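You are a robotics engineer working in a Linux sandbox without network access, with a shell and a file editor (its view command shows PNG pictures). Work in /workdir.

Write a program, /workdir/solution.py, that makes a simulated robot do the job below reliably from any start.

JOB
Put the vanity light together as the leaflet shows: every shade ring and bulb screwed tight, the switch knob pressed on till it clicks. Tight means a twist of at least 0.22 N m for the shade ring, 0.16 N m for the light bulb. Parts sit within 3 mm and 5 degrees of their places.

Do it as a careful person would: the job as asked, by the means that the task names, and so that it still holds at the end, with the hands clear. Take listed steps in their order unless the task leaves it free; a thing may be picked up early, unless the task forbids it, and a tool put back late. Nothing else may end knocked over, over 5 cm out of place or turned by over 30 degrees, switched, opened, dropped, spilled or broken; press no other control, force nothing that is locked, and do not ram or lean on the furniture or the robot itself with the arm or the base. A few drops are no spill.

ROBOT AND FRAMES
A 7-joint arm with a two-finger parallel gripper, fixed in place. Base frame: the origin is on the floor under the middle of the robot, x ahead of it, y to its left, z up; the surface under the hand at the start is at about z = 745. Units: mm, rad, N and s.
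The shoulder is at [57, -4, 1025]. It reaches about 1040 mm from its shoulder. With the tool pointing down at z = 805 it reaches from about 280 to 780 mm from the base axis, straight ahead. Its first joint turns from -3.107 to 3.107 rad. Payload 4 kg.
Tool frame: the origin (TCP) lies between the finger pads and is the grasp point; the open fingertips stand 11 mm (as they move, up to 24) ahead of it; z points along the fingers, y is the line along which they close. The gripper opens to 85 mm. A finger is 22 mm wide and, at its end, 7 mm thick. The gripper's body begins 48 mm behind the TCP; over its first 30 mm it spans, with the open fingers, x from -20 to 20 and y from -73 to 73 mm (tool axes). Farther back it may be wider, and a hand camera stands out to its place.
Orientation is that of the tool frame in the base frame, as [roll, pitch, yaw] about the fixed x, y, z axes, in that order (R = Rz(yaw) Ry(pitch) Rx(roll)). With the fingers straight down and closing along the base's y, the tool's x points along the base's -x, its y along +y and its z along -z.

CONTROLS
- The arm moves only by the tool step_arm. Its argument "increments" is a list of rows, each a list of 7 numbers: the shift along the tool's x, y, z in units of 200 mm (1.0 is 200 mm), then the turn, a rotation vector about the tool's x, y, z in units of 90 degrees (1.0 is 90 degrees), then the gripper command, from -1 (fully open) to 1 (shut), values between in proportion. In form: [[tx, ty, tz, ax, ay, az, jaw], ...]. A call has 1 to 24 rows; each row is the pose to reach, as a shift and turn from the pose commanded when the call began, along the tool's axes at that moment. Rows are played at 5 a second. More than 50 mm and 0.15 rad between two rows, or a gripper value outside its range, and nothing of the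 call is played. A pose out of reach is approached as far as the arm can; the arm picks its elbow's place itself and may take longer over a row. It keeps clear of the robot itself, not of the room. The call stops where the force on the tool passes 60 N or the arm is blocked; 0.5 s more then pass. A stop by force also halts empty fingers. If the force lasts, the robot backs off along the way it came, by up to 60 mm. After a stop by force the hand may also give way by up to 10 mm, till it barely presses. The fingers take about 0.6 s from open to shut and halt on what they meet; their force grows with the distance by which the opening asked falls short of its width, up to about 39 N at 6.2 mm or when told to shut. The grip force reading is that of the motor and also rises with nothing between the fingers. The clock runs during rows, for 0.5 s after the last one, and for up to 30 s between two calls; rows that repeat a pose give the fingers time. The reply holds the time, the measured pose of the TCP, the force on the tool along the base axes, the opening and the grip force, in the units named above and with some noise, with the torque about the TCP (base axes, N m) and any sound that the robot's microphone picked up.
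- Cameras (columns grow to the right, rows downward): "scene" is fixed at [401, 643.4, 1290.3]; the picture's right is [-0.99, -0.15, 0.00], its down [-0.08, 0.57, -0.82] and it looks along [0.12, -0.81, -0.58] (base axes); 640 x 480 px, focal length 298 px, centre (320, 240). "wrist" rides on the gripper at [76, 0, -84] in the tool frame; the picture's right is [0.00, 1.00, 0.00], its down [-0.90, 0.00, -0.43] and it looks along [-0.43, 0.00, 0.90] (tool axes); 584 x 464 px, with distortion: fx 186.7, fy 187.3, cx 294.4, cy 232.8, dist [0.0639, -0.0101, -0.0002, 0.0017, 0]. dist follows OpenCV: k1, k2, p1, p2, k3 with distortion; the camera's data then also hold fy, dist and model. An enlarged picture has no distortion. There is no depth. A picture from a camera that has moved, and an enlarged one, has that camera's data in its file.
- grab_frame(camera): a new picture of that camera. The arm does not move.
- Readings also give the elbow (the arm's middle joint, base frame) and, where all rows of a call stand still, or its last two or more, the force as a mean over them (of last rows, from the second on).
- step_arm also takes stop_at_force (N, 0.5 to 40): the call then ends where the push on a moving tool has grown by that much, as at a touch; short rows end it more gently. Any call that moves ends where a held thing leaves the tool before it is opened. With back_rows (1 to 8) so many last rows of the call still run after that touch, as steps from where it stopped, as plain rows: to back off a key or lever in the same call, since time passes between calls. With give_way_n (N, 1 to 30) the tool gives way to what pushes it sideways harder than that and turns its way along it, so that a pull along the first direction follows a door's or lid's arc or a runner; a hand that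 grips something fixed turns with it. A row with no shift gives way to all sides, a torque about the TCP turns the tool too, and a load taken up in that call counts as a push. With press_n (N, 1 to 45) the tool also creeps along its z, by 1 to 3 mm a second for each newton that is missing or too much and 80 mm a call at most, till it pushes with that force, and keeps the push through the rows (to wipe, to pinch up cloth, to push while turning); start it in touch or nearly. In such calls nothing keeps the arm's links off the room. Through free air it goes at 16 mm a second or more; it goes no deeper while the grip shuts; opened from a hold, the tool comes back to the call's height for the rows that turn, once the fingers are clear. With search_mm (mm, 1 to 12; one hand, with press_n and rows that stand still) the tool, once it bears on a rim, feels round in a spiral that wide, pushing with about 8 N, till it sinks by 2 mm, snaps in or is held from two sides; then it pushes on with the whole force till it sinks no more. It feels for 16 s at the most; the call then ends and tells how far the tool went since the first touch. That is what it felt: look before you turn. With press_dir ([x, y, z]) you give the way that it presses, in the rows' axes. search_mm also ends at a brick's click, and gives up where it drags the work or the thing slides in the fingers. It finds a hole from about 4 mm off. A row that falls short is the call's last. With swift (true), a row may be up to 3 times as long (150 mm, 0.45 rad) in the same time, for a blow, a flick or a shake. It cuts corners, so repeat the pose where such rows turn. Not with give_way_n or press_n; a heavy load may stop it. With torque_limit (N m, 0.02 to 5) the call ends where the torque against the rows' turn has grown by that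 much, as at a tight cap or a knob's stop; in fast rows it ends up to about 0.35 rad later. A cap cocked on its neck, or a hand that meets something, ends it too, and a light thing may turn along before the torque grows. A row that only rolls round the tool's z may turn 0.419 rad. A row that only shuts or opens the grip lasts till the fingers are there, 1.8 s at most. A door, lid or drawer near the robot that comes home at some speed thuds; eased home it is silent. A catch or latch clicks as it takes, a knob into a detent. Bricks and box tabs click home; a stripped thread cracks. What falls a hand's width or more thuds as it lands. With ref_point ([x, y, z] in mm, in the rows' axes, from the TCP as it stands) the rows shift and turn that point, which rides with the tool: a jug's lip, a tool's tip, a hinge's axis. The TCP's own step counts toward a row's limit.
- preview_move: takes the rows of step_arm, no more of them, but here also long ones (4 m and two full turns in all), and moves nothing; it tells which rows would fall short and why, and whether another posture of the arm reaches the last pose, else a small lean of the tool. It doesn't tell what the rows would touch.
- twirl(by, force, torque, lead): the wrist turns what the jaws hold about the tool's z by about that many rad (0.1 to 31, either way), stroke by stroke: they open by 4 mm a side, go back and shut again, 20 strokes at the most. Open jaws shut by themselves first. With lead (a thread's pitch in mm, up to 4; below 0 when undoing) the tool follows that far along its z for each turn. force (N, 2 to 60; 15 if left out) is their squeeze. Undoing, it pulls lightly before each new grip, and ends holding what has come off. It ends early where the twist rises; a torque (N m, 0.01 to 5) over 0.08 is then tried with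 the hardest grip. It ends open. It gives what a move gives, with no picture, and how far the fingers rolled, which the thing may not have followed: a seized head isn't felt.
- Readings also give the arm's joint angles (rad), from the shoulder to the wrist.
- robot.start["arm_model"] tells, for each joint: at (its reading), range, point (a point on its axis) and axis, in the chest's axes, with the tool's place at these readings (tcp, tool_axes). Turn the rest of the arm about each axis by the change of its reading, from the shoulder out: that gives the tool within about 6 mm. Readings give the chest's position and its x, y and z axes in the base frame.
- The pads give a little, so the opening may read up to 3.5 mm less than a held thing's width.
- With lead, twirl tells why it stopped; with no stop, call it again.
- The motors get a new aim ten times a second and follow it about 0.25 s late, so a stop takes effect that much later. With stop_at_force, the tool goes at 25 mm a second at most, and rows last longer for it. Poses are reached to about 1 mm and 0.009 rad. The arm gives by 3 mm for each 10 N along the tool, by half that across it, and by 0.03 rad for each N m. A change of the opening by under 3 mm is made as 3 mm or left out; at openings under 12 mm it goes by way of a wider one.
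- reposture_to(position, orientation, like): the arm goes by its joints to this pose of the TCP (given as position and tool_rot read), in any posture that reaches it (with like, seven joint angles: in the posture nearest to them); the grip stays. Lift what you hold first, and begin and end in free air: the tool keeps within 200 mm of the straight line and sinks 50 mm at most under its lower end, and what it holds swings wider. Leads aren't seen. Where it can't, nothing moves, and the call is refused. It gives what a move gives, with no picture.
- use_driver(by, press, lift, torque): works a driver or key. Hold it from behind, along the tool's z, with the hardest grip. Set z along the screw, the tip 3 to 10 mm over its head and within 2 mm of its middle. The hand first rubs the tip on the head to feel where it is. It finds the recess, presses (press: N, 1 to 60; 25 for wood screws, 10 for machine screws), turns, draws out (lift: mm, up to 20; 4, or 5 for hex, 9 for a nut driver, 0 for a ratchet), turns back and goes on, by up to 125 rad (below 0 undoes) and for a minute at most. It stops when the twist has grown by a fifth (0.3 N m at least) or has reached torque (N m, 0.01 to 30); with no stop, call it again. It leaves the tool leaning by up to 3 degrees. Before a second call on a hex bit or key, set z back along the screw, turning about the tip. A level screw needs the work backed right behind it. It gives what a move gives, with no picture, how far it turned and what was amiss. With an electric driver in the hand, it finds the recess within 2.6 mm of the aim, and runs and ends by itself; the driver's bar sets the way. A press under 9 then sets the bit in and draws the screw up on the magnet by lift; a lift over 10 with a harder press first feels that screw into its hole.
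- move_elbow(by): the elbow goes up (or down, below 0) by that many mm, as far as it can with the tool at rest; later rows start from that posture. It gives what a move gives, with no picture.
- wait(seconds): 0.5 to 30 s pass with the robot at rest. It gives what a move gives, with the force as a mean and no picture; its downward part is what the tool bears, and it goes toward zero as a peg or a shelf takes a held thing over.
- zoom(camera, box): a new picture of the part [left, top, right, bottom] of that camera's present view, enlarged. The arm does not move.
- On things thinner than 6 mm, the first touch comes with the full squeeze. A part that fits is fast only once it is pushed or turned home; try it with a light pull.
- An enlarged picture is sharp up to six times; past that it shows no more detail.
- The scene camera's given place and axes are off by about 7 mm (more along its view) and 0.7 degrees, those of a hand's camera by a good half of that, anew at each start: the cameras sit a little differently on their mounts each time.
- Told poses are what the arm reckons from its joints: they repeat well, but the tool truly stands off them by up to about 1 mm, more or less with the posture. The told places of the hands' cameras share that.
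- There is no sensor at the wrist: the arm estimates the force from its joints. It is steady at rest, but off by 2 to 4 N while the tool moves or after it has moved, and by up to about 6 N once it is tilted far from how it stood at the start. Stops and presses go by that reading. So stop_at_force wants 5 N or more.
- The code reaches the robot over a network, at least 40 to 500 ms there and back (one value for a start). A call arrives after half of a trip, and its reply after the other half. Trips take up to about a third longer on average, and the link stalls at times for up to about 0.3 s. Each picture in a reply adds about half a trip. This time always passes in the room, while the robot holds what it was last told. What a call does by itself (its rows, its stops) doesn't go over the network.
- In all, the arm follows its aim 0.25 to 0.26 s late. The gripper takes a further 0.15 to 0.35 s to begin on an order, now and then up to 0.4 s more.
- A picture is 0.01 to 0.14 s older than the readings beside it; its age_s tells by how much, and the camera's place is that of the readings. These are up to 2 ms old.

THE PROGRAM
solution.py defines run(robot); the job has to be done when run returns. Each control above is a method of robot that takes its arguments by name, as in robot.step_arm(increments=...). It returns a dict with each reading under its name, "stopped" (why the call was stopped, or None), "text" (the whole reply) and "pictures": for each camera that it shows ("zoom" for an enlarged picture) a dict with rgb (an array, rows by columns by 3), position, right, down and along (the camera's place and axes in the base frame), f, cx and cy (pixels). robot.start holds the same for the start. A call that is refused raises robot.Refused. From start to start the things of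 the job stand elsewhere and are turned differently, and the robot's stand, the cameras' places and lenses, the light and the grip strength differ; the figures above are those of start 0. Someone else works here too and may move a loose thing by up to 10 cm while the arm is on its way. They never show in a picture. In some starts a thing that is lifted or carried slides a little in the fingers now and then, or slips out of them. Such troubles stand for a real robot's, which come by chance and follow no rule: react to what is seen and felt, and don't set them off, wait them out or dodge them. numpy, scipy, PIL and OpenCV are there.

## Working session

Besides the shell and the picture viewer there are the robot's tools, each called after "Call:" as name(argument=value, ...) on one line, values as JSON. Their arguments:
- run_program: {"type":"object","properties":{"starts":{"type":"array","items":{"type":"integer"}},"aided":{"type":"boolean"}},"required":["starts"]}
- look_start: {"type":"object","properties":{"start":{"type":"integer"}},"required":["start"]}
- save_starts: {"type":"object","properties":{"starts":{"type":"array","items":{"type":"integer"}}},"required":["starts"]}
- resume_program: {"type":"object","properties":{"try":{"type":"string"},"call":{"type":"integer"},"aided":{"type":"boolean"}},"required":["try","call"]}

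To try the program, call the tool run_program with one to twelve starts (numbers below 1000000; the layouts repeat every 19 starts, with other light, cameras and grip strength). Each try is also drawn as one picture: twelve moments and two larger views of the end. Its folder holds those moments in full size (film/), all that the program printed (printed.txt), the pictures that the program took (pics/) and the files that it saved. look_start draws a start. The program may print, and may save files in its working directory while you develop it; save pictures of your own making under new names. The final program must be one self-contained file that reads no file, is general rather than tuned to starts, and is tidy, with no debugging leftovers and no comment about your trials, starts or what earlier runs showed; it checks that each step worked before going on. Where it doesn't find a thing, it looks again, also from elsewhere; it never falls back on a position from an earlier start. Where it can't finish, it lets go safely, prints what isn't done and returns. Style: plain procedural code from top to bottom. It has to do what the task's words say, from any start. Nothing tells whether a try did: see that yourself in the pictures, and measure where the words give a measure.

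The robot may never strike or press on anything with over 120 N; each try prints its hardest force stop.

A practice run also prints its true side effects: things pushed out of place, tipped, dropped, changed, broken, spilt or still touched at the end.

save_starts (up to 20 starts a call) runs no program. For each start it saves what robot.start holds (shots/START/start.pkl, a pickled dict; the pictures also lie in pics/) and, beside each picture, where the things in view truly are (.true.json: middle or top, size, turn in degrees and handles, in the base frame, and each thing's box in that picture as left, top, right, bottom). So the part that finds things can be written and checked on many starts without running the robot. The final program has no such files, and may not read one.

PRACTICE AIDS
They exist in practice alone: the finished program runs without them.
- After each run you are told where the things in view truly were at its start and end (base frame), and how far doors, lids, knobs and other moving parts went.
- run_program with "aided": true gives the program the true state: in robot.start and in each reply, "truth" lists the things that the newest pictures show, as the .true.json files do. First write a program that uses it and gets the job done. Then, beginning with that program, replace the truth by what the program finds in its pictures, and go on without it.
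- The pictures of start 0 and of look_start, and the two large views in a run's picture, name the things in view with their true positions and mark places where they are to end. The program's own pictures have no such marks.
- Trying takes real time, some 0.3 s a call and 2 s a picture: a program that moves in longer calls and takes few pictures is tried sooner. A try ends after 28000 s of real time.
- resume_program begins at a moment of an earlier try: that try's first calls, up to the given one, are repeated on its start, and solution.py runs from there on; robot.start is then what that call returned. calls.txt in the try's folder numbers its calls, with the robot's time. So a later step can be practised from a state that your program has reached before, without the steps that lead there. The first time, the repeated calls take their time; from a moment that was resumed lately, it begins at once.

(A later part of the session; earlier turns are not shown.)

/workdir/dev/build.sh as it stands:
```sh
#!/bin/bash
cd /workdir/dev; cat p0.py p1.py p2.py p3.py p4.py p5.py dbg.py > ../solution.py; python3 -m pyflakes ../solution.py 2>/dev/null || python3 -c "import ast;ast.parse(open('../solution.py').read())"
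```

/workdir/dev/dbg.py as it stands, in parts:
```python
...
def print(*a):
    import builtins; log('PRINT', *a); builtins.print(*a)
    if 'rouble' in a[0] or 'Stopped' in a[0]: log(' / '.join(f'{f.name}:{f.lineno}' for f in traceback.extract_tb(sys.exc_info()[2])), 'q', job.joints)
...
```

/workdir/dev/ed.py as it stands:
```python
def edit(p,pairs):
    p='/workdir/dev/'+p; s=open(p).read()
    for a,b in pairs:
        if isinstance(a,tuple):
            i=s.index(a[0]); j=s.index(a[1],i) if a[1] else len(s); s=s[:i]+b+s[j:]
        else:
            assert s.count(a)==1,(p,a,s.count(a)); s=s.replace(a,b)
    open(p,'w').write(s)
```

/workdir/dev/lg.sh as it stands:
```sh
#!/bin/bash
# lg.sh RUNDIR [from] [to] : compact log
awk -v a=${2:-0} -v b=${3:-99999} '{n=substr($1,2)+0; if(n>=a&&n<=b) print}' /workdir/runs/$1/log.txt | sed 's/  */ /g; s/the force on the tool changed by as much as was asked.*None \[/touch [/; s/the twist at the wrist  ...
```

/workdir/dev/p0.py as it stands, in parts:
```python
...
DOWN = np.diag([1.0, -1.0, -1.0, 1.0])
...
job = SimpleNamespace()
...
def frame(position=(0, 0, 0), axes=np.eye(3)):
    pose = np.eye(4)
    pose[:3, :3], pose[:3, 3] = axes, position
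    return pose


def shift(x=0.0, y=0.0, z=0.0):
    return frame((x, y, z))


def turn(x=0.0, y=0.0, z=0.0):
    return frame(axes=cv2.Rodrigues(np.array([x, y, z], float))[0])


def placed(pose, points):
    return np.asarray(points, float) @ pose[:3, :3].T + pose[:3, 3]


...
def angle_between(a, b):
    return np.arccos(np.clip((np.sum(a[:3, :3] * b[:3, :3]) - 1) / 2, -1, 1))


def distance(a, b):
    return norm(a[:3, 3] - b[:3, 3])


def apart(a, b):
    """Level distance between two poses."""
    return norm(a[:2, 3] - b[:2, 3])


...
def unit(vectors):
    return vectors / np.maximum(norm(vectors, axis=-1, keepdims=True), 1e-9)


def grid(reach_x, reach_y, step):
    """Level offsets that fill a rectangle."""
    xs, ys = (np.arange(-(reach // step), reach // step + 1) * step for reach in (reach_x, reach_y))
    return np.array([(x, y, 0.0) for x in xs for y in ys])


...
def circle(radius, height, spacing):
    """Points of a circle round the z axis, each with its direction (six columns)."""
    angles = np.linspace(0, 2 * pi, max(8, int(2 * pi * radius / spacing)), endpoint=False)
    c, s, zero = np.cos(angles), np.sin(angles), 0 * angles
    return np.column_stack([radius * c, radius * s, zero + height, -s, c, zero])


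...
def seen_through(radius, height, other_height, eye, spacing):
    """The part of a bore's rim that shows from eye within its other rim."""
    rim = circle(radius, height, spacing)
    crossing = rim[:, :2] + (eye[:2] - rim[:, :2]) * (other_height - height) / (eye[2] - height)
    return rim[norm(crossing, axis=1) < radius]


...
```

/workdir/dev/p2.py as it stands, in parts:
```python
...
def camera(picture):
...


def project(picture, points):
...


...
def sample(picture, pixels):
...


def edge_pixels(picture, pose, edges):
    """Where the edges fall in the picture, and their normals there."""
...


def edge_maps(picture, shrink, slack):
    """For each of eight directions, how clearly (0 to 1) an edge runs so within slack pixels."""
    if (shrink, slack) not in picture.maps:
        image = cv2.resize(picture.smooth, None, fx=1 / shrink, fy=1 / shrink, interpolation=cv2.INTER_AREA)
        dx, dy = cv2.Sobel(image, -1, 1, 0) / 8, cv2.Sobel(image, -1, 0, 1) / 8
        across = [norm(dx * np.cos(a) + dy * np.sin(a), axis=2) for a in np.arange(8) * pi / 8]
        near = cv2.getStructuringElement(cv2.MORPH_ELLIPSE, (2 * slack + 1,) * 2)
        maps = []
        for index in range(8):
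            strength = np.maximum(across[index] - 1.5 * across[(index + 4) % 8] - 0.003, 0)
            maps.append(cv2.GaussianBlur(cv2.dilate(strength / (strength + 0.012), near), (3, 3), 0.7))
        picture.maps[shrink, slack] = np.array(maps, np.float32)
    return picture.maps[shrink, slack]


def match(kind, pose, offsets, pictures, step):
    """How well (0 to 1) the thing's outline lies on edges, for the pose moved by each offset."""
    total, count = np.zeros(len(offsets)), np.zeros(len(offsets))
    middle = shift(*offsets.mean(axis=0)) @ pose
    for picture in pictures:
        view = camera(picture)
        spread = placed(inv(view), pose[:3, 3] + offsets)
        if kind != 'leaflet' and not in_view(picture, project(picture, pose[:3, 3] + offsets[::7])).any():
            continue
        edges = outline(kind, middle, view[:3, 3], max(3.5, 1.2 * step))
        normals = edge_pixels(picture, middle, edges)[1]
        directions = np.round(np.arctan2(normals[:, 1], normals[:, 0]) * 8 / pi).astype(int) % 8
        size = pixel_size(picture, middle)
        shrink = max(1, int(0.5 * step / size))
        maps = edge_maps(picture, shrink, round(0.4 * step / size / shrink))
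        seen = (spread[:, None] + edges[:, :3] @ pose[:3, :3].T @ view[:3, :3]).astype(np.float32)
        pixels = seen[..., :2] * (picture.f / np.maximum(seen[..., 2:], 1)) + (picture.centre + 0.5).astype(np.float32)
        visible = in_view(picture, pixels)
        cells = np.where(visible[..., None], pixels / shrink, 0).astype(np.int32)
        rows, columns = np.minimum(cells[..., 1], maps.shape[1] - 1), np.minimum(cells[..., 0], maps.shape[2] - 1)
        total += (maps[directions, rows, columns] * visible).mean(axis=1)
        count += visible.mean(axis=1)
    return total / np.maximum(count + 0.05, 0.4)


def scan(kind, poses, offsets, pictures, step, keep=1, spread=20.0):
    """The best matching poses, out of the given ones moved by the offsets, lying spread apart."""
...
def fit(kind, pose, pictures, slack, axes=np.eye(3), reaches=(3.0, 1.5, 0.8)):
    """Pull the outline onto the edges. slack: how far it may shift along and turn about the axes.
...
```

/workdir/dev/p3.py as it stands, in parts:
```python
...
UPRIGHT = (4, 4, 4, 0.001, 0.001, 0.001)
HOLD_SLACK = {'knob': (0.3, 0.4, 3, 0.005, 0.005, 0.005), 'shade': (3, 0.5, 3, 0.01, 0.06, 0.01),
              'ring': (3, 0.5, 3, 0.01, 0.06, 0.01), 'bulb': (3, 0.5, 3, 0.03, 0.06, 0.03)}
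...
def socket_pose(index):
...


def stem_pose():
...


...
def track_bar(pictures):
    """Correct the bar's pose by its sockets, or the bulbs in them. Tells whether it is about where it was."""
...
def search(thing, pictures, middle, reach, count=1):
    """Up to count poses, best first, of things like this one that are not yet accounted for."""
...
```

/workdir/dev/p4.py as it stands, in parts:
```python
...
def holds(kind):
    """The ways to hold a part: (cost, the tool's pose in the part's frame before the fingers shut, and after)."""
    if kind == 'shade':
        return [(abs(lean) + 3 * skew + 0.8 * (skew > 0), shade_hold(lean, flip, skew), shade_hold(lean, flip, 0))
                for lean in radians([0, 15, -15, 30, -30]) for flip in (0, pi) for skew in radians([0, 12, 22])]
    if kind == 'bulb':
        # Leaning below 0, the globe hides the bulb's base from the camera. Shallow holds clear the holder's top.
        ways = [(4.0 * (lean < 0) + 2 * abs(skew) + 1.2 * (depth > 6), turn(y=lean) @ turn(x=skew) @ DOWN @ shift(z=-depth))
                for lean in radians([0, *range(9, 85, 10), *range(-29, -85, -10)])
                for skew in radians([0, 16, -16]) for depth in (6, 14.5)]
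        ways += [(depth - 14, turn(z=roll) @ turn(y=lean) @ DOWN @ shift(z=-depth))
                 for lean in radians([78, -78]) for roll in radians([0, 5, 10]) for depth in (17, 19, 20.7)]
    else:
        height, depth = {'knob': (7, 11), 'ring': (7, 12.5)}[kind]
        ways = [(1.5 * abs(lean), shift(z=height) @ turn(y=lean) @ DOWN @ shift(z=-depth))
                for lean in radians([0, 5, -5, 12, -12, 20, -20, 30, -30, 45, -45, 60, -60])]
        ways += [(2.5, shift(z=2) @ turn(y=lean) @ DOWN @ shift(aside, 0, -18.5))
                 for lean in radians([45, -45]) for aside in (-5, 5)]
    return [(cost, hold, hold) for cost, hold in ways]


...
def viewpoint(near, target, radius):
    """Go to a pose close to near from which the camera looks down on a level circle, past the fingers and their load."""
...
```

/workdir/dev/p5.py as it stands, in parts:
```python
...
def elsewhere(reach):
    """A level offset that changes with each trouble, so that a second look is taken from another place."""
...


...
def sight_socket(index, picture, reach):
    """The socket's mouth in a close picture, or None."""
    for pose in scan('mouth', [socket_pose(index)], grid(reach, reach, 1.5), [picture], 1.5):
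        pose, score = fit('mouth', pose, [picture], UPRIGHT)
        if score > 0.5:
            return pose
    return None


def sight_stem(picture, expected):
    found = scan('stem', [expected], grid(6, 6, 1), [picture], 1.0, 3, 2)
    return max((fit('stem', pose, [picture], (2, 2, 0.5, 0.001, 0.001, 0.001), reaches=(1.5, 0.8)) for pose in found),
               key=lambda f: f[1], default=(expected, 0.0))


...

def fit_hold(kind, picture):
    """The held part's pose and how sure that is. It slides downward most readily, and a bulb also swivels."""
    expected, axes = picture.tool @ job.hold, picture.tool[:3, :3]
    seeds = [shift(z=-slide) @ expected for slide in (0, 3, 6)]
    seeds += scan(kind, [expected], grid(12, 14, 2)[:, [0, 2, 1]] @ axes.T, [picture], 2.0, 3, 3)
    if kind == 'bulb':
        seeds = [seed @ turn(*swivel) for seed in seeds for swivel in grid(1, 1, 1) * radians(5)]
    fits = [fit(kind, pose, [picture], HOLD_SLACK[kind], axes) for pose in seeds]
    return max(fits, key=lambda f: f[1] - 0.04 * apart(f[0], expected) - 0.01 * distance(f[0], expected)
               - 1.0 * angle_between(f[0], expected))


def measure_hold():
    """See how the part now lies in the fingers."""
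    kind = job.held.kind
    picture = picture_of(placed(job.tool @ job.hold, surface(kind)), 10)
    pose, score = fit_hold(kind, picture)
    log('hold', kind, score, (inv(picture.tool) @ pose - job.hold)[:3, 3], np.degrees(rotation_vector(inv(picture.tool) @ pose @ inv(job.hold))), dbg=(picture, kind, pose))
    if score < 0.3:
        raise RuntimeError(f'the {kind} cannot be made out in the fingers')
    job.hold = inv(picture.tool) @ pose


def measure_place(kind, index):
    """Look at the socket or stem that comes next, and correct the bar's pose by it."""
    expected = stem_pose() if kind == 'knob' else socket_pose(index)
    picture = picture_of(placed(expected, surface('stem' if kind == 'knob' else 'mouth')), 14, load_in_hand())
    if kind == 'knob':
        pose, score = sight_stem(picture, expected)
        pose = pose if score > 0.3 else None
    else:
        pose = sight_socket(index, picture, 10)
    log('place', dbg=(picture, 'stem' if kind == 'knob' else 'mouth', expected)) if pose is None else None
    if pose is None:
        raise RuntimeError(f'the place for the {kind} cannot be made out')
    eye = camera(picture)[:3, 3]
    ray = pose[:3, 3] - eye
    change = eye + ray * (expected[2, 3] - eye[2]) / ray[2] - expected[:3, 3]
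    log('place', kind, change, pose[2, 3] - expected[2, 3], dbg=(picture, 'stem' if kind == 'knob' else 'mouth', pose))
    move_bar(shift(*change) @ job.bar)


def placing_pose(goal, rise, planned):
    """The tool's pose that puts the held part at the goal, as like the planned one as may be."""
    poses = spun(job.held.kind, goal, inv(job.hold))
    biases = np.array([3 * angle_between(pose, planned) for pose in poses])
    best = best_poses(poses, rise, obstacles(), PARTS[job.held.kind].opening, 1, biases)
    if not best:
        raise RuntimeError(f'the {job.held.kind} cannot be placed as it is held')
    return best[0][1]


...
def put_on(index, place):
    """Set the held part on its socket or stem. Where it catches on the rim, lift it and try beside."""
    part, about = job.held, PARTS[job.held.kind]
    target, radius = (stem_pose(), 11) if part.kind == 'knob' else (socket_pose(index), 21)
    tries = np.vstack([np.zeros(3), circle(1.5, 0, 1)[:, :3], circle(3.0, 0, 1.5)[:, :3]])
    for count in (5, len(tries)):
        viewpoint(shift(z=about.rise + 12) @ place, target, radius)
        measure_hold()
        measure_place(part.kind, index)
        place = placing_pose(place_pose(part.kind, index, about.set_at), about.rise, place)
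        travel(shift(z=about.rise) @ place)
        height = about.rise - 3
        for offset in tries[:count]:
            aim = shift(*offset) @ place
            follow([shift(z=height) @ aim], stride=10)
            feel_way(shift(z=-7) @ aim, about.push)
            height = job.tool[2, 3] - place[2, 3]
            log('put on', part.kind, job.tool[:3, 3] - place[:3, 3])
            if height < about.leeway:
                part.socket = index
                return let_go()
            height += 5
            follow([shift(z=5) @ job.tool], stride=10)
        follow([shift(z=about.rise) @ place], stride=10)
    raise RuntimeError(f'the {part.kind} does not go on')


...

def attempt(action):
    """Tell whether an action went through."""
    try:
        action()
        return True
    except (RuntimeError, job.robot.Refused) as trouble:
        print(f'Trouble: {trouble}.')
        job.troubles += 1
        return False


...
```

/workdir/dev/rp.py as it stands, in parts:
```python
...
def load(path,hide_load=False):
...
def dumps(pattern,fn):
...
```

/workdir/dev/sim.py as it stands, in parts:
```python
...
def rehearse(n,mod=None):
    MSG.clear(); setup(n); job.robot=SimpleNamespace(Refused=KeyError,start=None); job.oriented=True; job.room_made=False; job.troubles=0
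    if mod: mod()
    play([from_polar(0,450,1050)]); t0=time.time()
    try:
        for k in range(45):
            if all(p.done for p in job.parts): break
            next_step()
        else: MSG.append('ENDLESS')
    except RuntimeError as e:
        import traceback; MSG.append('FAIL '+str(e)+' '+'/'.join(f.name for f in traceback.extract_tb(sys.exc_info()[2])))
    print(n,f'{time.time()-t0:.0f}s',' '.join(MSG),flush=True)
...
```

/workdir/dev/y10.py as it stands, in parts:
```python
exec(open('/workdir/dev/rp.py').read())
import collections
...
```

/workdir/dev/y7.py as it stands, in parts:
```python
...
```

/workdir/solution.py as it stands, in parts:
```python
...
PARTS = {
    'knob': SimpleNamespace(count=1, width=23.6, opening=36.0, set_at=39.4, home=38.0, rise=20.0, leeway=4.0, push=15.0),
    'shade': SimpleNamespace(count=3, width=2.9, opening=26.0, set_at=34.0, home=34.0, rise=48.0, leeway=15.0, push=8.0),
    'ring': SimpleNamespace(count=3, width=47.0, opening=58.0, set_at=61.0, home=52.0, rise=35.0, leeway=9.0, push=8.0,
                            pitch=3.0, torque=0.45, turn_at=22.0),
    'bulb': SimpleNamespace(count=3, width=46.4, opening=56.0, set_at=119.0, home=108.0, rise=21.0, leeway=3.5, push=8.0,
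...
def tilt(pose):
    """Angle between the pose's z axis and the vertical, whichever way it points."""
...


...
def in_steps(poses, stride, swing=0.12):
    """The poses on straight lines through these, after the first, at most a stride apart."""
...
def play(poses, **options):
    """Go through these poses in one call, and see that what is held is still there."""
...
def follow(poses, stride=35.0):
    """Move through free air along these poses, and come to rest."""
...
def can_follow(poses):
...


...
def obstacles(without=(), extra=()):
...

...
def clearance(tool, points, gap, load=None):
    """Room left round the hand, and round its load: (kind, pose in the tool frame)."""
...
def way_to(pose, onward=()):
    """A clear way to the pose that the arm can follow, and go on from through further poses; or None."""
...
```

```bash
cd /workdir; python3 - <<'E'
import cv2,numpy as np,glob
fs=['runs/023_start56/d469_place_mouth.jpg','runs/023_start70/d412_place_mouth.jpg','runs/023_start70/d481_hold_bulb.jpg']
cv2.imwrite('v/a.jpg',np.hstack([cv2.resize(cv2.imread(f),(584,464)) for f in fs]))
E
for s in 57 70 74; do grep -B4 -A1 "left the tool" runs/023_start$s/trace.txt | grep -v "^  " | cut -c1-170; done; grep -B4 -A1 "left the tool" runs/020_start38/trace.txt runs/022_start51/trace.txt -h | grep -v "^  " | cut -c1-170;  python3 dev/st.py "023*" hold place inspect | tail -30
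```

```text
199 396.8 step_arm play<feel_way<pick_up<bring {'stop_at_force': 8.0} rows 16 p [510.2, -27.7, 808.6] F [-0.5, 1.3, 2.2] T [-0.29, -0.04, 0.17] gap 58.5 ff 0.1 q [-0.138,
200 400.7 step_arm play<feel_way<pick_up<bring {'stop_at_force': 8.0} rows 15 p [509.5, -26.8, 779.4] F [-0.9, 1.2, 1.5] T [-0.35, -0.27, 0.04] gap 58.5 ff 0.0 q [-0.124,
201 402.7 step_arm play<set_fingers<pick_up<bring {} rows 4 p [509.2, -27.2, 779.8] F [-0.5, 1.4, 1.2] T [-0.34, -0.19, 0.06] gap 48.0 ff 39.9 q [-0.124, 0.703, -0.093, 1
202 404.7 step_arm play<follow<pick_up<bring {} rows 6 p [509.3, -27.4, 804.2] F [0.4, 0.5, -0.3] T [-0.04, -0.02, 0.02] gap 48.0 ff 40.0 q [-0.129, 0.654, -0.099, 1.817,
204 406.8 step_arm play<follow<viewpoint<put_on {} rows 12 p [522.8, -20.1, 904.6] F [-1.7, 0.3, 1.3] T [-0.26, -0.34, 0.09] gap 12.0 ff 3.3 q [-0.129, 0.518, -0.129, 1.6
205 409.2 wait play<follow<viewpoint<put_on {'seconds': 1.5} rows 0 p [522.8, -20.1, 904.6] F [-1.5, 0.0, 1.1] T [-0.12, -0.38, 0.14] gap 0.0 ff 32.0 q [-0.129, 0.518, -0
186 364.7 step_arm play<feel_way<pick_up<bring {'stop_at_force': 8.0} rows 16 p [464.5, 249.7, 810.1] F [-1.4, -1.9, 2.6] T [0.21, -0.08, -0.01] gap 58.4 ff 0.0 q [0.513,
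187 368.7 step_arm play<feel_way<pick_up<bring {'stop_at_force': 8.0} rows 15 p [464.5, 248.5, 780.5] F [0.5, 2.1, 1.0] T [-0.3, -0.11, 0.03] gap 58.4 ff 0.3 q [0.517, 0.
188 370.8 step_arm play<set_fingers<pick_up<bring {} rows 4 p [465.2, 248.7, 780.9] F [0.5, 1.3, 3.3] T [-0.16, -0.02, -0.04] gap 47.9 ff 26.1 q [0.511, 0.731, -0.054, 1.
189 372.9 step_arm play<follow<pick_up<bring {} rows 6 p [465.0, 248.5, 805.4] F [-1.9, -0.8, 0.7] T [0.25, -0.31, -0.16] gap 47.9 ff 25.8 q [0.508, 0.686, -0.058, 1.737,
191 375.2 step_arm play<follow<viewpoint<put_on {} rows 12 p [490.7, 254.0, 906.0] F [-0.5, -0.2, 1.1] T [0.14, -0.19, -0.11] gap 36.0 ff 2.1 q [0.485, 0.578, -0.072, 1.5
192 377.7 wait play<follow<viewpoint<put_on {'seconds': 1.5} rows 0 p [490.9, 253.9, 905.9] F [-0.5, -0.2, 0.9] T [-0.03, -0.16, -0.07] gap 0.0 ff 20.6 q [0.487, 0.578, -
191 332.6 step_arm play<follow<pick_up<bring {} rows 5 p [517.9, 173.2, 838.9] F [-0.5, -1.2, -1.2] T [0.22, -0.03, 0.17] gap 58.5 ff 0.1 q [0.435, 0.651, 0.12, 1.656, -0
192 336.4 step_arm play<feel_way<pick_up<bring {'stop_at_force': 8.0} rows 15 p [518.1, 172.4, 809.4] F [0.1, -2.0, -1.8] T [0.39, 0.17, 0.13] gap 58.5 ff 0.2 q [0.435, 0
193 340.4 step_arm play<feel_way<pick_up<bring {'stop_at_force': 8.0} rows 16 p [518.6, 174.1, 779.4] F [-1.9, -0.5, -0.7] T [0.2, -0.15, 0.19] gap 58.5 ff 0.1 q [0.424, 
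194 342.4 step_arm play<set_fingers<pick_up<bring {} rows 4 p [518.6, 174.0, 779.4] F [-2.1, -0.4, -0.6] T [0.24, -0.21, 0.16] gap 47.7 ff 33.8 q [0.424, 0.756, 0.103, 1.
195 344.2 step_arm play<follow<pick_up<bring {} rows 6 p [518.9, 174.0, 804.5] F [-0.5, -0.4, -0.7] T [0.05, 0.04, -0.07] gap 36.6 ff 0.0 q [0.428, 0.71, 0.11, 1.681, -0.
196 346.5 wait play<follow<pick_up<bring {'seconds': 1.5} rows 0 p [518.9, 174.0, 804.5] F [-0.5, -0.4, -0.6] T [0.08, 0.05, -0.09] gap 0.0 ff 27.5 q [0.428, 0.71, 0.11, 
257 476.6 step_arm feel_way<pick_up<bring<persist {'stop_at_force': 8.0} rows 19 p [509.9, -27.9, 809.2] F [0.0, 0.8, 0.6] T [-0.2, 0.01, 0.43] gap 66.5 ff 0.1 q [0.173, 
258 479.2 step_arm feel_way<pick_up<bring<persist {'stop_at_force': 8.0} rows 10 p [509.8, -28.3, 779.2] F [-0.4, 0.9, -0.7] T [-0.16, -0.12, 0.41] gap 66.5 ff 0.0 q [0.1
259 481.1 step_arm stand<set_fingers<pick_up<bring {} rows 4 p [509.9, -28.4, 779.6] F [-0.5, 0.6, -0.1] T [-0.12, -0.15, 0.39] gap 48.0 ff 47.3 q [0.141, 0.709, 0.314, 1
260 482.9 step_arm follow<pick_up<bring<persist {} rows 6 p [509.5, -28.3, 804.0] F [0.1, -0.9, -0.9] T [0.1, -0.09, 0.09] gap 48.0 ff 47.4 q [0.171, 0.663, 0.356, 1.834,
262 484.3 step_arm follow<viewpoint<put_on<bring {} rows 12 p [527.8, -40.4, 907.2] F [-0.1, 0.3, -0.2] T [-0.23, 0.07, 0.27] gap 23.5 ff 2.3 q [0.185, 0.534, 0.422, 1.65
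264 488.8 step_arm follow<travel<lay_down<recover {} rows 18 p [511.0, 278.7, 804.1] F [-1.6, 0.0, 0.3] T [-0.1, -0.13, 0.31] gap 0.0 ff 38.7 q [0.749, 0.792, 0.337, 1.53
--
604 1565.1 step_arm play<follow<pick_up<bring {} rows 5 p [449.1, -104.9, 833.9] F [-1.0, 0.4, -0.7] T [0.02, -0.2, 0.11] gap 56.1 ff 0.1 q [-0.466, 0.873, -0.408, 1.438,
605 1569.1 step_arm play<feel_way<pick_up<bring {'stop_at_force': 8.0} rows 16 p [435.7, -102.7, 806.7] F [-1.4, 0.9, 0.4] T [0.03, -0.35, 0.04] gap 56.1 ff 0.1 q [-0.473
606 1573.0 step_arm play<feel_way<pick_up<bring {'stop_at_force': 8.0} rows 16 p [421.4, -100.5, 780.5] F [0.6, -0.5, 1.3] T [0.13, -0.13, -0.04] gap 56.1 ff 0.1 q [-0.47
607 1575.0 step_arm play<set_fingers<pick_up<bring {} rows 4 p [421.4, -100.5, 780.8] F [0.7, -0.4, 1.4] T [0.12, -0.12, -0.03] gap 46.5 ff 49.9 q [-0.478, 0.918, -0.394,
608 1576.7 step_arm play<follow<pick_up<bring {} rows 6 p [420.9, -100.5, 805.9] F [-1.4, 1.3, 0.3] T [-0.09, -0.29, 0.07] gap 20.5 ff 2.6 q [-0.487, 0.871, -0.408, 1.569
609 1579.0 wait play<follow<pick_up<bring {'seconds': 1.5} rows 0 p [420.9, -100.4, 805.8] F [-1.4, 1.3, 0.3] T [-0.09, -0.29, 0.07] gap 0.0 ff 39.9 q [-0.485, 0.873, -0.
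   med   0.97   0.01   0.05   5.99  -0.01  -0.01  -0.01  -0.05   0.00  -0.15
   max   1.00   1.35   1.71  12.04   0.09   0.11   2.87   0.90   1.10   1.40
('inspect', 'knob') 22
   min   0.92  -0.50  -1.73  -1.01  -0.50  -0.33  -0.01  -1.40  -0.70  -1.50
   med   0.97  -0.07  -0.09  -0.12  -0.29   0.01   0.01   0.30  -0.05   0.45
   max   1.00   0.36   0.23   2.11   0.41   0.31   0.04   1.00   1.20   1.50
('inspect', 'ring') 66
   min   0.74  -0.52  -0.33  -0.73  -0.27  -1.31  -0.12   0.00   0.00   0.00
   med   0.87  -0.03   0.04   5.33   0.48  -0.11   0.01   0.00   0.00   0.00
   max   0.97   1.03   0.74  10.28   1.20   0.77   0.44   0.00   0.00   0.00
('inspect', 'shade') 33
   min   0.65  -1.67  -0.92  -0.33  -0.34  -0.45  -0.40  -1.20  -1.20  -1.50
   med   0.74  -0.39   0.05   0.39  -0.15   0.00   0.12   0.00   0.00  -0.10
   max   0.82   1.17   2.60   0.97   0.20   0.31   0.51   1.00   0.90   1.00
('place', 'bulb') 33
   min  -1.68  -1.55   0.00  -0.50
   med  -0.13  -0.10   0.00   0.06
   max   0.76   1.56   0.00   0.66
('place', 'knob') 11
   min  -1.08  -1.01   0.00  -0.15
   med  -0.12   0.06   0.00   0.02
   max   0.63   0.35   0.00   0.04
('place', 'ring') 33
   min  -0.59  -0.91   0.00  -0.37
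   med   0.00  -0.10   0.00   0.08
   max   0.59   0.91   0.00   0.57
('place', 'shade') 33
   min  -0.58  -0.85   0.00  -0.63
   med  -0.04  -0.01   0.00  -0.04
   max   0.61   0.45   0.00   1.11
```

View /workdir/v/a.jpg

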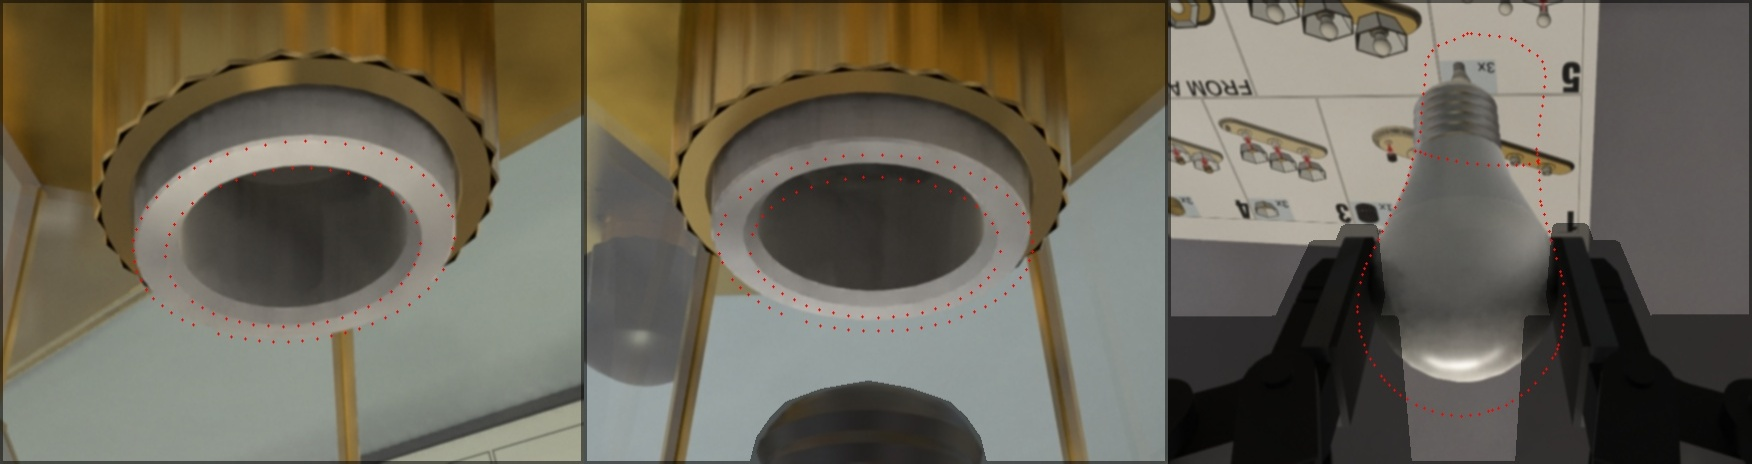

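```bash
cd /workdir; awk '$1>=472 && $1<=488' runs/023_start70/trace.txt | cut -c1-220; grep -A1 "^472 \|^481 \|^489 " runs/023_start70/trace.txt | grep "^  " | tr ';' '\n' | grep bulb | tr '\n' ';'; echo; bash dev/lg.sh 023_start70 430 470 | grep -v confirm; python3 dev/st.py "023*" hold | head -20
cat > dev/y9.py <<'E'
exec(open('/workdir/dev/rp.py').read())
acc=np.zeros((13,13)); S=[]
rs=np.arange(12.5,15.6,.25); zs=np.arange(-3,.1,.25)
for f in dumps('023*','measure_place'):
    p=load(f,True)
    if job.held.kind=='knob': continue
    i=min(range(3),key=lambda i:norm(project(p,socket_pose(i)[:3,3])-[292,232]))
    ps=scan('mouth',[socket_pose(i)],grid(10,10,1.5),[p],1.5); q,s=fit('mouth',ps[0],[p],UPRIGHT); S.append((round(s,2),job.held.kind,f[-11:-4]))
    if s<.6: continue
    eye=placed(inv(q),camera(p)[:3,3])
    for a,r in enumerate(rs):
        for b,z in enumerate(zs):
            e=circle(r,z,2); e=e[e[:,:2]@unit(eye[:2])<0.2*r]; px,n=edge_pixels(p,q,e)
            acc[a,b]+=np.median(norm(sample(p,(px+n)[None])-sample(p,(px-n)[None]),axis=2))
print(sorted(S)[:14]); print(zs); 
for r,row in zip(rs,acc): print(r,(row*10).round().astype(int))
E
cd dev; OMP_NUM_THREADS=1 python3 y9.py
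```

```text
472 1500.5 zoom take_picture<picture_of<pick_up<bring {'camera': 'wrist', 'box': [212, 149, 371, 275]} rows 0 p None F None T None gap None ff None q None None None
473 1503.1 step_arm play<follow<pick_up<bring {} rows 5 p [579.8, -195.4, 834.2] F [-1.4, -0.3, -1.1] T [-0.04, -0.16, -0.25] gap 56.4 ff 0.0 q [-0.639, 0.845, -0.342, 1.342, 0.093, 1.023, 1.716] None None
474 1507.2 step_arm play<feel_way<pick_up<bring {'stop_at_force': 8.0} rows 16 p [580.1, -190.8, 804.7] F [-2.0, 0.1, -0.6] T [0.09, -0.5, -0.13] gap 56.4 ff 0.0 q [-0.628, 0.885, -0.335, 1.37, 0.101, 0.955, 1.71] None N
475 1511.3 step_arm play<feel_way<pick_up<bring {'stop_at_force': 8.0} rows 16 p [582.5, -185.3, 774.3] F [-1.9, -0.1, 0.6] T [0.13, -0.23, -0.16] gap 56.4 ff 0.0 q [-0.614, 0.932, -0.328, 1.386, 0.113, 0.894, 1.709] Non
476 1513.6 step_arm play<set_fingers<pick_up<bring {} rows 4 p [582.7, -185.3, 775.1] F [-1.9, 0.0, 0.7] T [0.13, -0.21, -0.17] gap 45.9 ff 25.7 q [-0.614, 0.93, -0.328, 1.384, 0.113, 0.894, 1.709] None None
477 1515.8 step_arm play<follow<pick_up<bring {} rows 6 p [582.2, -184.9, 799.6] F [-1.2, -1.3, -0.5] T [0.18, -0.22, -0.3] gap 45.9 ff 25.8 q [-0.618, 0.892, -0.337, 1.375, 0.106, 0.942, 1.705] None None
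479 1521.7 step_arm play<follow<viewpoint<put_on {} rows 22 p [674.6, 268.6, 960.9] F [-0.1, -1.0, -1.0] T [-0.04, -0.47, 0.04] gap 45.9 ff 25.7 q [0.813, 0.761, 0.031, 1.669, 1.602, 0.925, 0.759] None None
480 1523.3 step_arm play<follow<viewpoint<put_on {} rows 4 p [667.8, 297.9, 928.9] F [1.8, -4.1, -1.3] T [0.22, -0.25, 0.46] gap 45.9 ff 25.6 q [0.878, 0.857, 0.051, 1.679, 1.716, 0.972, 0.639] None None
481 1523.3 zoom take_picture<picture_of<measure_hold<put_on {'camera': 'wrist', 'box': [179, 176, 400, 352]} rows 0 p None F None T None gap None ff None q None None None
483 1530.4 step_arm play<follow<travel<lay_down {} rows 22 p [583.5, -185.7, 863.1] F [-2.9, -1.6, -1.4] T [0.24, -0.44, -0.25] gap 45.9 ff 25.3 q [-0.618, 0.808, -0.34, 1.312, 0.077, 1.086, 1.712] None None
484 1532.1 step_arm play<follow<travel<lay_down {} rows 4 p [583.0, -186.1, 801.0] F [-0.6, -2.2, 4.7] T [0.35, -0.11, -0.16] gap 45.9 ff 25.1 q [-0.618, 0.892, -0.33, 1.368, 0.094, 0.948, 1.719] None None
485 1535.3 step_arm play<feel_way<lay_down<get_hand_free {'stop_at_force': 6} rows 16 p [582.9, -186.0, 783.9] F [-2.2, -0.2, 2.2] T [0.23, -0.46, -0.2] gap 45.9 ff 26.1 q [-0.613, 0.913, -0.321, 1.386, 0.101, 0.904, 1.7
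486 1537.4 step_arm play<set_fingers<let_go<lay_down {} rows 4 p [582.9, -185.2, 784.0] F [-2.1, -0.7, 1.5] T [0.18, -0.4, -0.23] gap 56.8 ff 0.1 q [-0.611, 0.913, -0.321, 1.386, 0.101, 0.904, 1.707] None None
487 1540.1 step_arm play<follow<withdraw<let_go {} rows 9 p [580.6, -195.0, 838.3] F [-0.4, -1.6, -0.1] T [0.28, -0.01, -0.2] gap 56.8 ff 0.0 q [-0.635, 0.838, -0.339, 1.34, 0.089, 1.026, 1.717] None None
 bulb [658, -39, 835] 133 0; bulb [585, -167, 765] -62 79; bulb [658, 121, 835] -110 0; bulb [658, -39, 835] 133 0; bulb [693, 290, 909] -3 40; bulb [658, 121, 835] -110 0;
[438 1337s] hold bulb 0.89 [ 0.37 -0.85 2.64] [-3.09 0.89 2.71] | true-est [-0.3 -0.8 -0.7] tilt 4 est 4
[439 1337s] place bulb [-0.59 1.13 0. ] -0.1
[443 1346s] >> step_arm stopped in row 13: the force on the tool changed by as much as was ask None [656.4, -26.7, 878.3] [1.7, 1.9, 2.6] 45.9
[443 1346s] put on bulb [ 0.15 -0.42 -0.07]
[448 1355s] inspect bulb 0.99 [ 0.55 0.25 11.59] [-0. 0.05 0.01] | true-est [-0.4 -0.5 -1.1] tilt 0 est 0
[454 1420s] twirl 14.0 None [ 0.31 -0.54 -7.63] 67.7
[455 1460s] twirl 4.89 TIGHT [ 0.81 -1.14 -8.73] 67.7
[456 1473s] twirl 0.02 TIGHT [ 0.81 -1.24 -8.23] 67.7
[461 1479s] inspect bulb 0.99 [0.45 0.78 0.68] [-0.05 -0.01 -0.05] | true-est [-0.9 -0.5 -1.2] tilt 0 est 0
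[464 1485s] track [0, 1, 2]
[464 1485s] bar [ 0.62 -0.48] -0.0 100.27
[464 1485s] bring bulb [(4.5, ([ 582., -185.]), 0)]
[470 1494s] plan bulb pick [ -0.34 553.74 774.94 0.15 0.02 1.7 ] place [ 0.44 657.62 866.69 -0.78 -0.92 2.43] hold [ 0. 69. 0.] 6.0
('hold', 'bulb') 36
   min   0.18  -0.73  -0.85  -0.28  -3.09  -2.59  -0.62  -1.40  -8.40  -1.00
   med   0.77   0.10  -0.01   0.41  -0.03   0.82   0.03   0.20   0.20  -0.15
   max   0.95   1.89   1.02   2.64   0.86   5.40   5.09  22.10   1.70   1.90
       60/387   0.72  -0.51  -0.44   1.92  -0.03   1.66   0.05  -0.30   1.00  -0.90
       61/403   0.64  -0.50  -0.82   0.35  -0.13  -2.59   0.30  -0.40   1.70  -0.00
       70/438   0.89   0.37  -0.85   2.64  -3.09   0.89   2.71  -0.30  -0.80  -0.70
       70/481   0.18   1.89  -0.01   0.40  -1.98   5.40   5.09  22.10  -8.40   1.90
('hold', 'knob') 11
   min   0.79  -0.28  -0.52  -0.50  -0.02  -0.02  -0.02  -0.60  -0.50  -0.90
   med   0.87  -0.07  -0.10   0.08   0.00  -0.01   0.00  -0.10   0.20   0.00
   max   0.94   0.04   0.13   1.26   0.01   0.01   0.00   0.70   1.30   0.60
('hold', 'ring') 33
   min   0.81  -0.59  -0.87  -1.63  -0.30  -0.82  -0.00  -1.40  -1.20  -2.20
   med   0.88   0.46  -0.25  -0.67  -0.02  -0.23   0.00  -0.40  -0.10  -0.80
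   max   0.97   1.37   0.52   3.89   0.19   0.32  -0.00   0.40   0.70   0.70
       58/241   0.88   0.54  -0.32   3.89   0.06  -0.82   0.00  -0.90  -0.90  -0.90
       60/275   0.91   1.37  -0.30  -1.63  -0.07  -0.10  -0.00  -0.90   0.40  -1.70
       65/304   0.88   0.50  -0.33  -0.91   0.10  -0.23   0.00  -1.30   0.20  -2.00
       70/299   0.84  -0.59   0.02  -0.35  -0.15  -0.31  -0.00  -0.60  -0.60  -2.20
[(0.32, 'bulb', '56/z469'), (0.34, 'bulb', '70/z412'), (0.78, 'bulb', '70/z508'), (0.79, 'bulb', '59/z407'), (0.84, 'bulb', '56/z383'), (0.84, 'bulb', '59/z364'), (0.85, 'bulb', '61/z361'), (0.85, 'bulb', '64/z404'), (0.86, 'bulb', '58/z344'), (0.86, 'bulb', '61/z404'), (0.87, 'bulb', '58/z388'), (0.88, 'bulb', '57/z464'), (0.88, 'bulb', '64/z361'), (0.88, 'bulb', '65/z435')]
[-3.   -2.75 -2.5  -2.25 -2.   -1.75 -1.5  -1.25 -1.   -0.75 -0.5  -0.25  0.  ]
12.5 [ 6  6  6  6  6  7  7  7 10 22 32 17 13]
12.75 [ 6  6  7  7  7  8  8 10 19 44 25 17 17]
13.0 [ 7  7  8  9  9 10 11 17 46 41 28 29 37]
13.25 [ 9 10 10 11 11 13 20 52 71 58 59 62 58]
13.5 [ 12  13  14  18  24  39  79 117  97  76  58  43  31]
13.75 [ 21  28  38  51  69  98 125  87  45  27  16  10   7]
14.0 [43 54 62 64 66 79 50 14  7  6  5  4  4]
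14.25 [47 42 34 26 40 37  9  5  4  4  4  3  3]
14.5 [18 13 12 21 32 10  4  4  3  3  3  3  4]
14.75 [ 8  8 13 26 14  5  4  4  3  4  4  4  7]
15.0 [ 7  9 18 16  7  4  4  5  5  7 10 17 37]
15.25 [ 8 12 16  8  6  7  8 12 19 28 38 53 70]
15.5 [ 9 15 11 11 14 18 23 28 31 33 34 40 30]
```

```bash
cd /workdir/dev; cat > e_.py <<'E'
from ed import edit
edit('p0.py',[('''    if kind == 'bulb':
        collar''','''    if kind == 'mouth':
        edges = np.vstack([edges, seen_through(13.6, -1.35, 0, eye, spacing)])
    if kind == 'bulb':
        collar''')])
edit('p2.py',[("how clearly (0 to 1) an edge runs so","how clearly (0 to 255) an edge runs so"),
("np.array(maps, np.float32)","(255 * np.array(maps)).astype(np.uint8)"),
("total += (maps[directions, rows, columns] * visible).mean(axis=1)","total += (maps[directions, rows, columns] * visible).mean(axis=1) / 255"),
])
edit('p5.py',[
(('''    for pose in scan('mouth', [socket_pose(index)]''','def sight_stem'),'''    seeds = scan('mouth', [socket_pose(index)], grid(reach, reach, 1.5), [picture], 1.5, 3, 2) + [socket_pose(index)]
    pose, score = max((fit('mouth', seed, [picture], UPRIGHT) for seed in seeds), key=lambda f: f[1])
    return pose if score > 0.5 else None


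'''),
(('def fit_hold(','def measure_hold'),'''def fit_hold(kind, picture):
    """The held part's pose and how sure that is. It slides downward most readily, and a bulb also swivels."""
    expected, axes = picture.tool @ job.hold, picture.tool[:3, :3]
    slides = grid(12, 14, 2)[:, [0, 2, 1]] @ axes.T

    def best_fit(seeds):
        if kind == 'bulb':
            seeds = [seed @ turn(*swivel) for seed in seeds for swivel in grid(1, 1, 1) * radians(5)]
        return max((fit(kind, pose, [picture], HOLD_SLACK[kind], axes) for pose in seeds), default=(expected, 0.0),
                   key=lambda f: f[1] - 0.04 * apart(f[0], expected) - 0.01 * distance(f[0], expected)
                   - min(angle_between(f[0], expected), 0.25))

    near = best_fit([shift(z=-slide) @ expected for slide in (0, 3, 6)] + scan(kind, [expected], slides, [picture], 2.0, 3, 3))
    if kind != 'bulb' or near[1] > 0.55:
        return near
    swung = [frame(expected[:3, 3], axes) @ turn(y=lean) @ DOWN for lean in radians(np.arange(-5, 101, 5))]
    return max(near, best_fit(scan(kind, swung, slides, [picture], 2.0, 3, 3)), key=lambda f: f[1])


'''),
("    if score < 0.3:\n        raise RuntimeError(f'the {kind} cannot be made out in the fingers')","    if score < 0.4:\n        raise RuntimeError(f'the {kind} cannot be made out in the fingers')"),
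('''def placing_pose(''','''def take_aim(index, near):
    """Look at the held part and at its place on the lamp, from elsewhere if need be."""
    kind = job.held.kind
    target, radius = (stem_pose(), 11) if kind == 'knob' else (socket_pose(index), 21)
    for retry in range(3):
        viewpoint(shift(*elsewhere(15 * retry)) @ near, target, radius)
        if attempt(measure_hold) and attempt(measure_place, kind, index):
            return
    raise RuntimeError(f'the {kind} cannot be aimed')


def placing_pose('''),
('''    target, radius = (stem_pose(), 11) if part.kind == 'knob' else (socket_pose(index), 21)
''',''),
('''        viewpoint(shift(z=about.rise + 12) @ place, target, radius)
        measure_hold()
        measure_place(part.kind, index)
''','''        take_aim(index, shift(z=about.rise + 12) @ place)
'''),
('''def attempt(action):
    """Tell whether an action went through."""
    try:
        action()''','''def attempt(action, *arguments):
    """Tell whether an action went through."""
    try:
        action(*arguments)'''),
])
E
python3 e_.py; cat > y9.py <<'E'
exec(open('/workdir/dev/rp.py').read())
S=[]
for f in dumps('02[23]*','measure_place'):
    p=load(f,True)
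    if job.held.kind=='knob': continue
    i=min(range(3),key=lambda i:norm(project(p,socket_pose(i)[:3,3])-[292,232]))
    q=sight_socket(i,p,10); s=fit('mouth',q,[p],UPRIGHT)[1] if q is not None else 0
    S.append((round(s,2),job.held.kind,f[-11:-4],round(q[2,3]-socket_pose(i)[2,3],1) if s else 0))
print(sorted(S)[:8]); print(np.percentile([s[3] for s in S],[0,5,50,95,100]))
S=[]
for f in dumps('023*','check_bar'):
    p=load(f); L=[]
    def log(*a,**k): L.append(a)
    S.append((track_bar([p]),len(L[0][1])))
import collections; print(collections.Counter(S))
E
export OMP_NUM_THREADS=1; (python3 y9.py > /tmp/a.txt 2>&1 & python3 y7.py bulb "02[23]*" | awk '$2<0.68 || /start70/ || /score/' | cut -c1-150; wait); cat /tmp/a.txt
```

```text
start48/z427 0.66 [-0.2 -0.3  0.3] [ 0.1  3.8 -0.1] [0.3 0.1 0.3] 2 4.0 0.5
start52/z510 0.59 [ 0.1 -0.3 -0.3] [-0.3 -2.8  1.5] [0.3 0.4 0.4] 3 2.9 0.5
start59/z363 0.62 [-0.2 -0.3  0.6] [-0.2 -1.3  0.6] [-0.6  0.5 -0.6] 1 1.2 0.5
start61/z403 0.64 [-0.5 -0.8  0.4] [-0.1 -2.6  0.3] [-0.4  1.7 -0. ] 1 2.7 0.5
start70/z368 0.67 [ 0.2 -0.5  0.7] [ 0.   1.4 -0. ] [-1.4 -0.2 -0.6] 1 1.3 0.5
start70/z411 0.83 [-0.1 -0.6  0.5] [-0.1  0.9  0.2] [ 0.3 -0.5 -0.8] 0 1.2 0.5
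start70/z438 0.89 [ 0.4 -0.9  2.6] [-3.1  0.9  2.7] [-0.3 -0.8 -0.7] 4 4.0 0.5
start70/z481 0.84 [ 0.1  0.3 10.2] [  2.7 -39.7  -2.8] [ 0.6  0.1 -0.2] 40 39.5 0.7
start70/z507 0.67 [-0.3 -0.1  0.7] [0.4 1.1 0.3] [ 1.  -1.  -0.7] 0 1.6 0.5
score [0.59 0.79 0.95] err [ 0.26 -0.01 -0.04] [0.73 0.64 0.51]
[(0.56, 'bulb', '52/z440', 0.3), (0.62, 'bulb', '49/z415', 0.4), (0.74, 'bulb', '52/z468', -0.0), (0.74, 'bulb', '52/z511', -0.2), (0.8, 'bulb', '54/z388', -0.1), (0.82, 'bulb', '70/z508', -0.4), (0.83, 'bulb', '56/z469', -0.2), (0.84, 'bulb', '51/z451', 0.0)]
[-0.8 -0.5  0.   0.5  1.1]
Counter({(True, 3): 120, (False, 0): 6, (True, 2): 3, (False, 1): 2})
```

```bash
cd /workdir/dev; cat > e_.py <<'E'
from ed import edit
edit('p4.py',[(('''        # Leaning below 0''','''        ways += [(depth - 14'''),'''        # Leaning below 0, the globe hides the bulb's base from the camera.
        # Shallow holds clear the holder's top, but leave the globe little room to slide.
        ways = [(4.0 * (lean < 0) + 2 * abs(skew) + risk, turn(y=lean) @ turn(x=skew) @ DOWN @ shift(z=-depth))
                for lean in radians([0, *range(9, 85, 10), *range(-29, -85, -10)])
                for skew in radians([0, 16, -16]) for depth, risk in ((5, 0.0), (9, 1.0), (14.5, 3.5))]
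'''),("[(depth - 14, turn(z=roll)","[(depth - 12, turn(z=roll)")])
E
python3 e_.py; sed -i 's/job.troubles=0/job.troubles=0; job.doubted=[]/' sim.py; export OMP_NUM_THREADS=1; (timeout 570 python3 sim.py 0 1 2 3 4 5 6 7 8 > /tmp/a.txt 2>&1 & timeout 570 python3 sim.py 9 10 11 12 13 14 15 16 17 18 > /tmp/b.txt 2>&1; wait); cat /tmp/a.txt /tmp/b.txt | sed 's/ (s[0-9,]*)//g; s/ r0\.[0-9]//g' | cut -c1-200
```

```text
0 14s k1.1 b2.5 (h49,0,5) b6.4 aside:bulb (h79,0,9) b2.8 (h59,0,5) b9.1 aside:bulb (h79,0,15) b3.0 (h49,0,5)
1 16s k0.2 b3.3 (h39,0,5) b8.2 aside:bulb (h79,0,9) b2.9 (h59,0,5) b9.8 aside:bulb (h78,-7,17) b3.0 (h59,0,5)
2 15s k0.2 aside:bulb (h78,-13,9) b0.7 (h0,0,5) b3.0 (h59,0,5) b3.6 (h69,0,5)
3 11s k0.3 b3.3 (h49,0,5) b4.9 (h69,14,5) b5.4 (h69,-14,9)
4 15s k0.6 b0.7 (h0,0,5) b3.5 (h69,0,5) b4.0 (h69,0,5)
5 18s k0.2 aside:bulb (h79,0,9) b0.7 (h0,0,5) b2.5 (h49,0,5) b3.4 (h49,0,5)
6 13s k0.3 b2.9 (h59,0,5) b3.0 (h59,0,5) b6.5 aside:bulb (h79,0,9) b2.9 (h59,0,5)
7 13s k1.4 aside:bulb (h49,-15,5) aside:bulb (h78,-3,19) r1.5 b2.4 (h39,0,5) b2.9 (h59,0,5) b3.1 (h39,0,5)
8 12s k0.7 aside:bulb (h78,0,21) b2.4 (h49,0,5) b3.5 (h59,0,5) b4.3 (h49,-15,5)
9 11s k0.3 b2.8 (h59,0,5) lean1.8 b4.2 (h69,0,5) b6.3 aside:bulb (h79,0,9) b2.9 (h59,0,5)
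10 19s k0.2 b0.7 (h0,0,5) b2.8 (h49,0,5) b9.6 aside:bulb (h78,13,9) b2.9 (h59,0,5)
11 16s k0.8 b0.7 (h0,0,5) b2.4 (h39,0,5) b3.6 (h69,0,5)
12 18s k0.2 b0.7 (h0,0,5) b2.5 (h49,0,5) b12.5 aside:bulb (h79,0,15) b2.8 (h59,0,5)
13 11s k2.5 b2.8 (h49,0,5) b3.3 (h39,0,5) b5.4 (h69,-14,9)
14 13s k0.2 b0.7 (h0,0,5) b4.1 (h69,-14,5) b4.6 (h69,0,5)
15 16s k0.2 aside:bulb (h59,-15,15) b0.7 (h0,0,5) b2.4 (h39,0,5) b3.3 (h49,15,5)
16 14s k0.2 aside:bulb (h79,0,9) b2.6 (h49,0,5) b4.2 (h69,0,5) binf aside:bulb (h78,-3,19) b2.8 (h59,0,5)
17 11s k0.3 b2.9 (h49,0,5) b4.1 (h19,0,5) b5.6 (h69,0,9)
18 15s k0.2 aside:bulb (h79,0,15) b2.7 (h59,0,5) b2.8 (h49,0,5) b10.4 aside:bulb (h79,0,5) b2.8 (h59,0,5)
```

```bash
cd /workdir; cat > dev/y11.py <<'E'
# which things got moved by someone (truth jumps while not held), from trace files
import glob,re,numpy as np,sys
for d in sorted(glob.glob('/workdir/runs/'+sys.argv[1])):
    try: L=open(d+'/log.txt').read().splitlines()
    except: continue
    out=[]
    for l in L:
        m=re.search(r'^\[(\d+) .*(relocate|spot) (\w+) .*?\[\s*([-\d.]+)\s+([-\d.]+)\s+([-\d.]+)\s*\]',l)
        if m and np.hypot(float(m[4]),float(m[5]))>15 and abs(float(m[6]))<10: out.append(f'{m[1]}:{m[3]} {np.hypot(float(m[4]),float(m[5])):.0f}')
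        m=re.search(r'^\[(\d+) .* hold (\w+) .*\[\s*([-\d.]+)\s+([-\d.]+)\s+([-\d.]+)\s*\] \[',l)
        if m and np.linalg.norm([float(m[i]) for i in (3,4,5)])>2.5: out.append(f'{m[1]}:slide {m[2]} {np.linalg.norm([float(m[i]) for i in (3,4,5)]):.0f}')
        if 'slipped' in l: out.append('SLIP '+l.split('the ')[1].split()[0])
    if out: print(d[-11:],out[:8])
E
python3 dev/y11.py "0[12]*"
```

```text
019_start21 ['58:slide knob 4', '158:slide shade 3', '287:slide ring 3']
020_start38 ['93:shade 89', '172:slide shade 4', '236:slide shade 3', 'SLIP ring', '370:ring 76', '373:ring 38', '376:ring 37', '379:ring 36']
020_start39 ['59:slide knob 3']
020_start40 ['59:slide knob 4', '167:slide shade 3']
020_start41 ['97:slide shade 5']
020_start42 ['59:slide knob 11', '100:slide knob 3', '167:slide shade 4', '192:slide shade 4', '201:slide shade 5']
020_start43 ['59:slide knob 3', '98:slide shade 5']
022_start48 ['202:slide shade 3']
022_start50 ['199:slide shade 3']
022_start51 ['62:slide knob 4', '84:slide knob 7', '428:slide bulb 3', 'SLIP bulb']
022_start52 ['134:slide shade 7', '439:slide bulb 3']
022_start53 ['122:slide shade 3']
022_start66 ['163:slide shade 3']
023_start57 ['115:slide shade 5', '176:slide shade 5', 'SLIP ring']
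023_start58 ['241:slide ring 4', '286:ring 57']
023_start59 ['134:slide shade 6', '165:slide shade 3']
023_start62 ['283:ring 67']
023_start65 ['133:slide shade 8']
023_start70 ['133:slide shade 3', 'SLIP ring', '438:slide bulb 3']
023_start74 ['156:shade 82', 'SLIP ring']
```

```bash
cd /workdir/dev; cat > scen.py <<'E'


import os
_n = int(os.getcwd().split('start')[-1]); _rng = np.random.default_rng(_n)
_budget = [dict(ring=3, knob=1), dict(ring=3, knob=1), dict(bulb=2, shade=1)][_n % 3]
_aim = take_aim
def take_aim(index, near):
    kind = job.held.kind
    if _budget.get(kind, 0) > 0:
        _budget[kind] -= 1
        steps = in_steps([job.tool] + way_to(near), 35)
        k = _rng.integers(1, min(len(steps), 7 if kind == 'ring' else 4))
        follow(steps[:k])
        if kind in ('ring', 'knob'):
            lean = job.tool @ turn(y=_rng.choice([-1, 1]) * _rng.uniform(0.2, 0.9))
            if clearance(lean, obstacles(), 85) > 5 and can_follow([lean]): follow([lean])
        log('INJECT drop', kind, job.tool[:3, 3], np.degrees(tilt(job.tool)))
        job.robot.step_arm(increments=[[0] * 6 + [1 - 2 * PARTS[kind].opening / 85]] * 6)
        play([job.tool] * 6)
    return _aim(index, near)
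E
bash build.sh; cat scen.py >> ../solution.py
```

```text
(no output)
```

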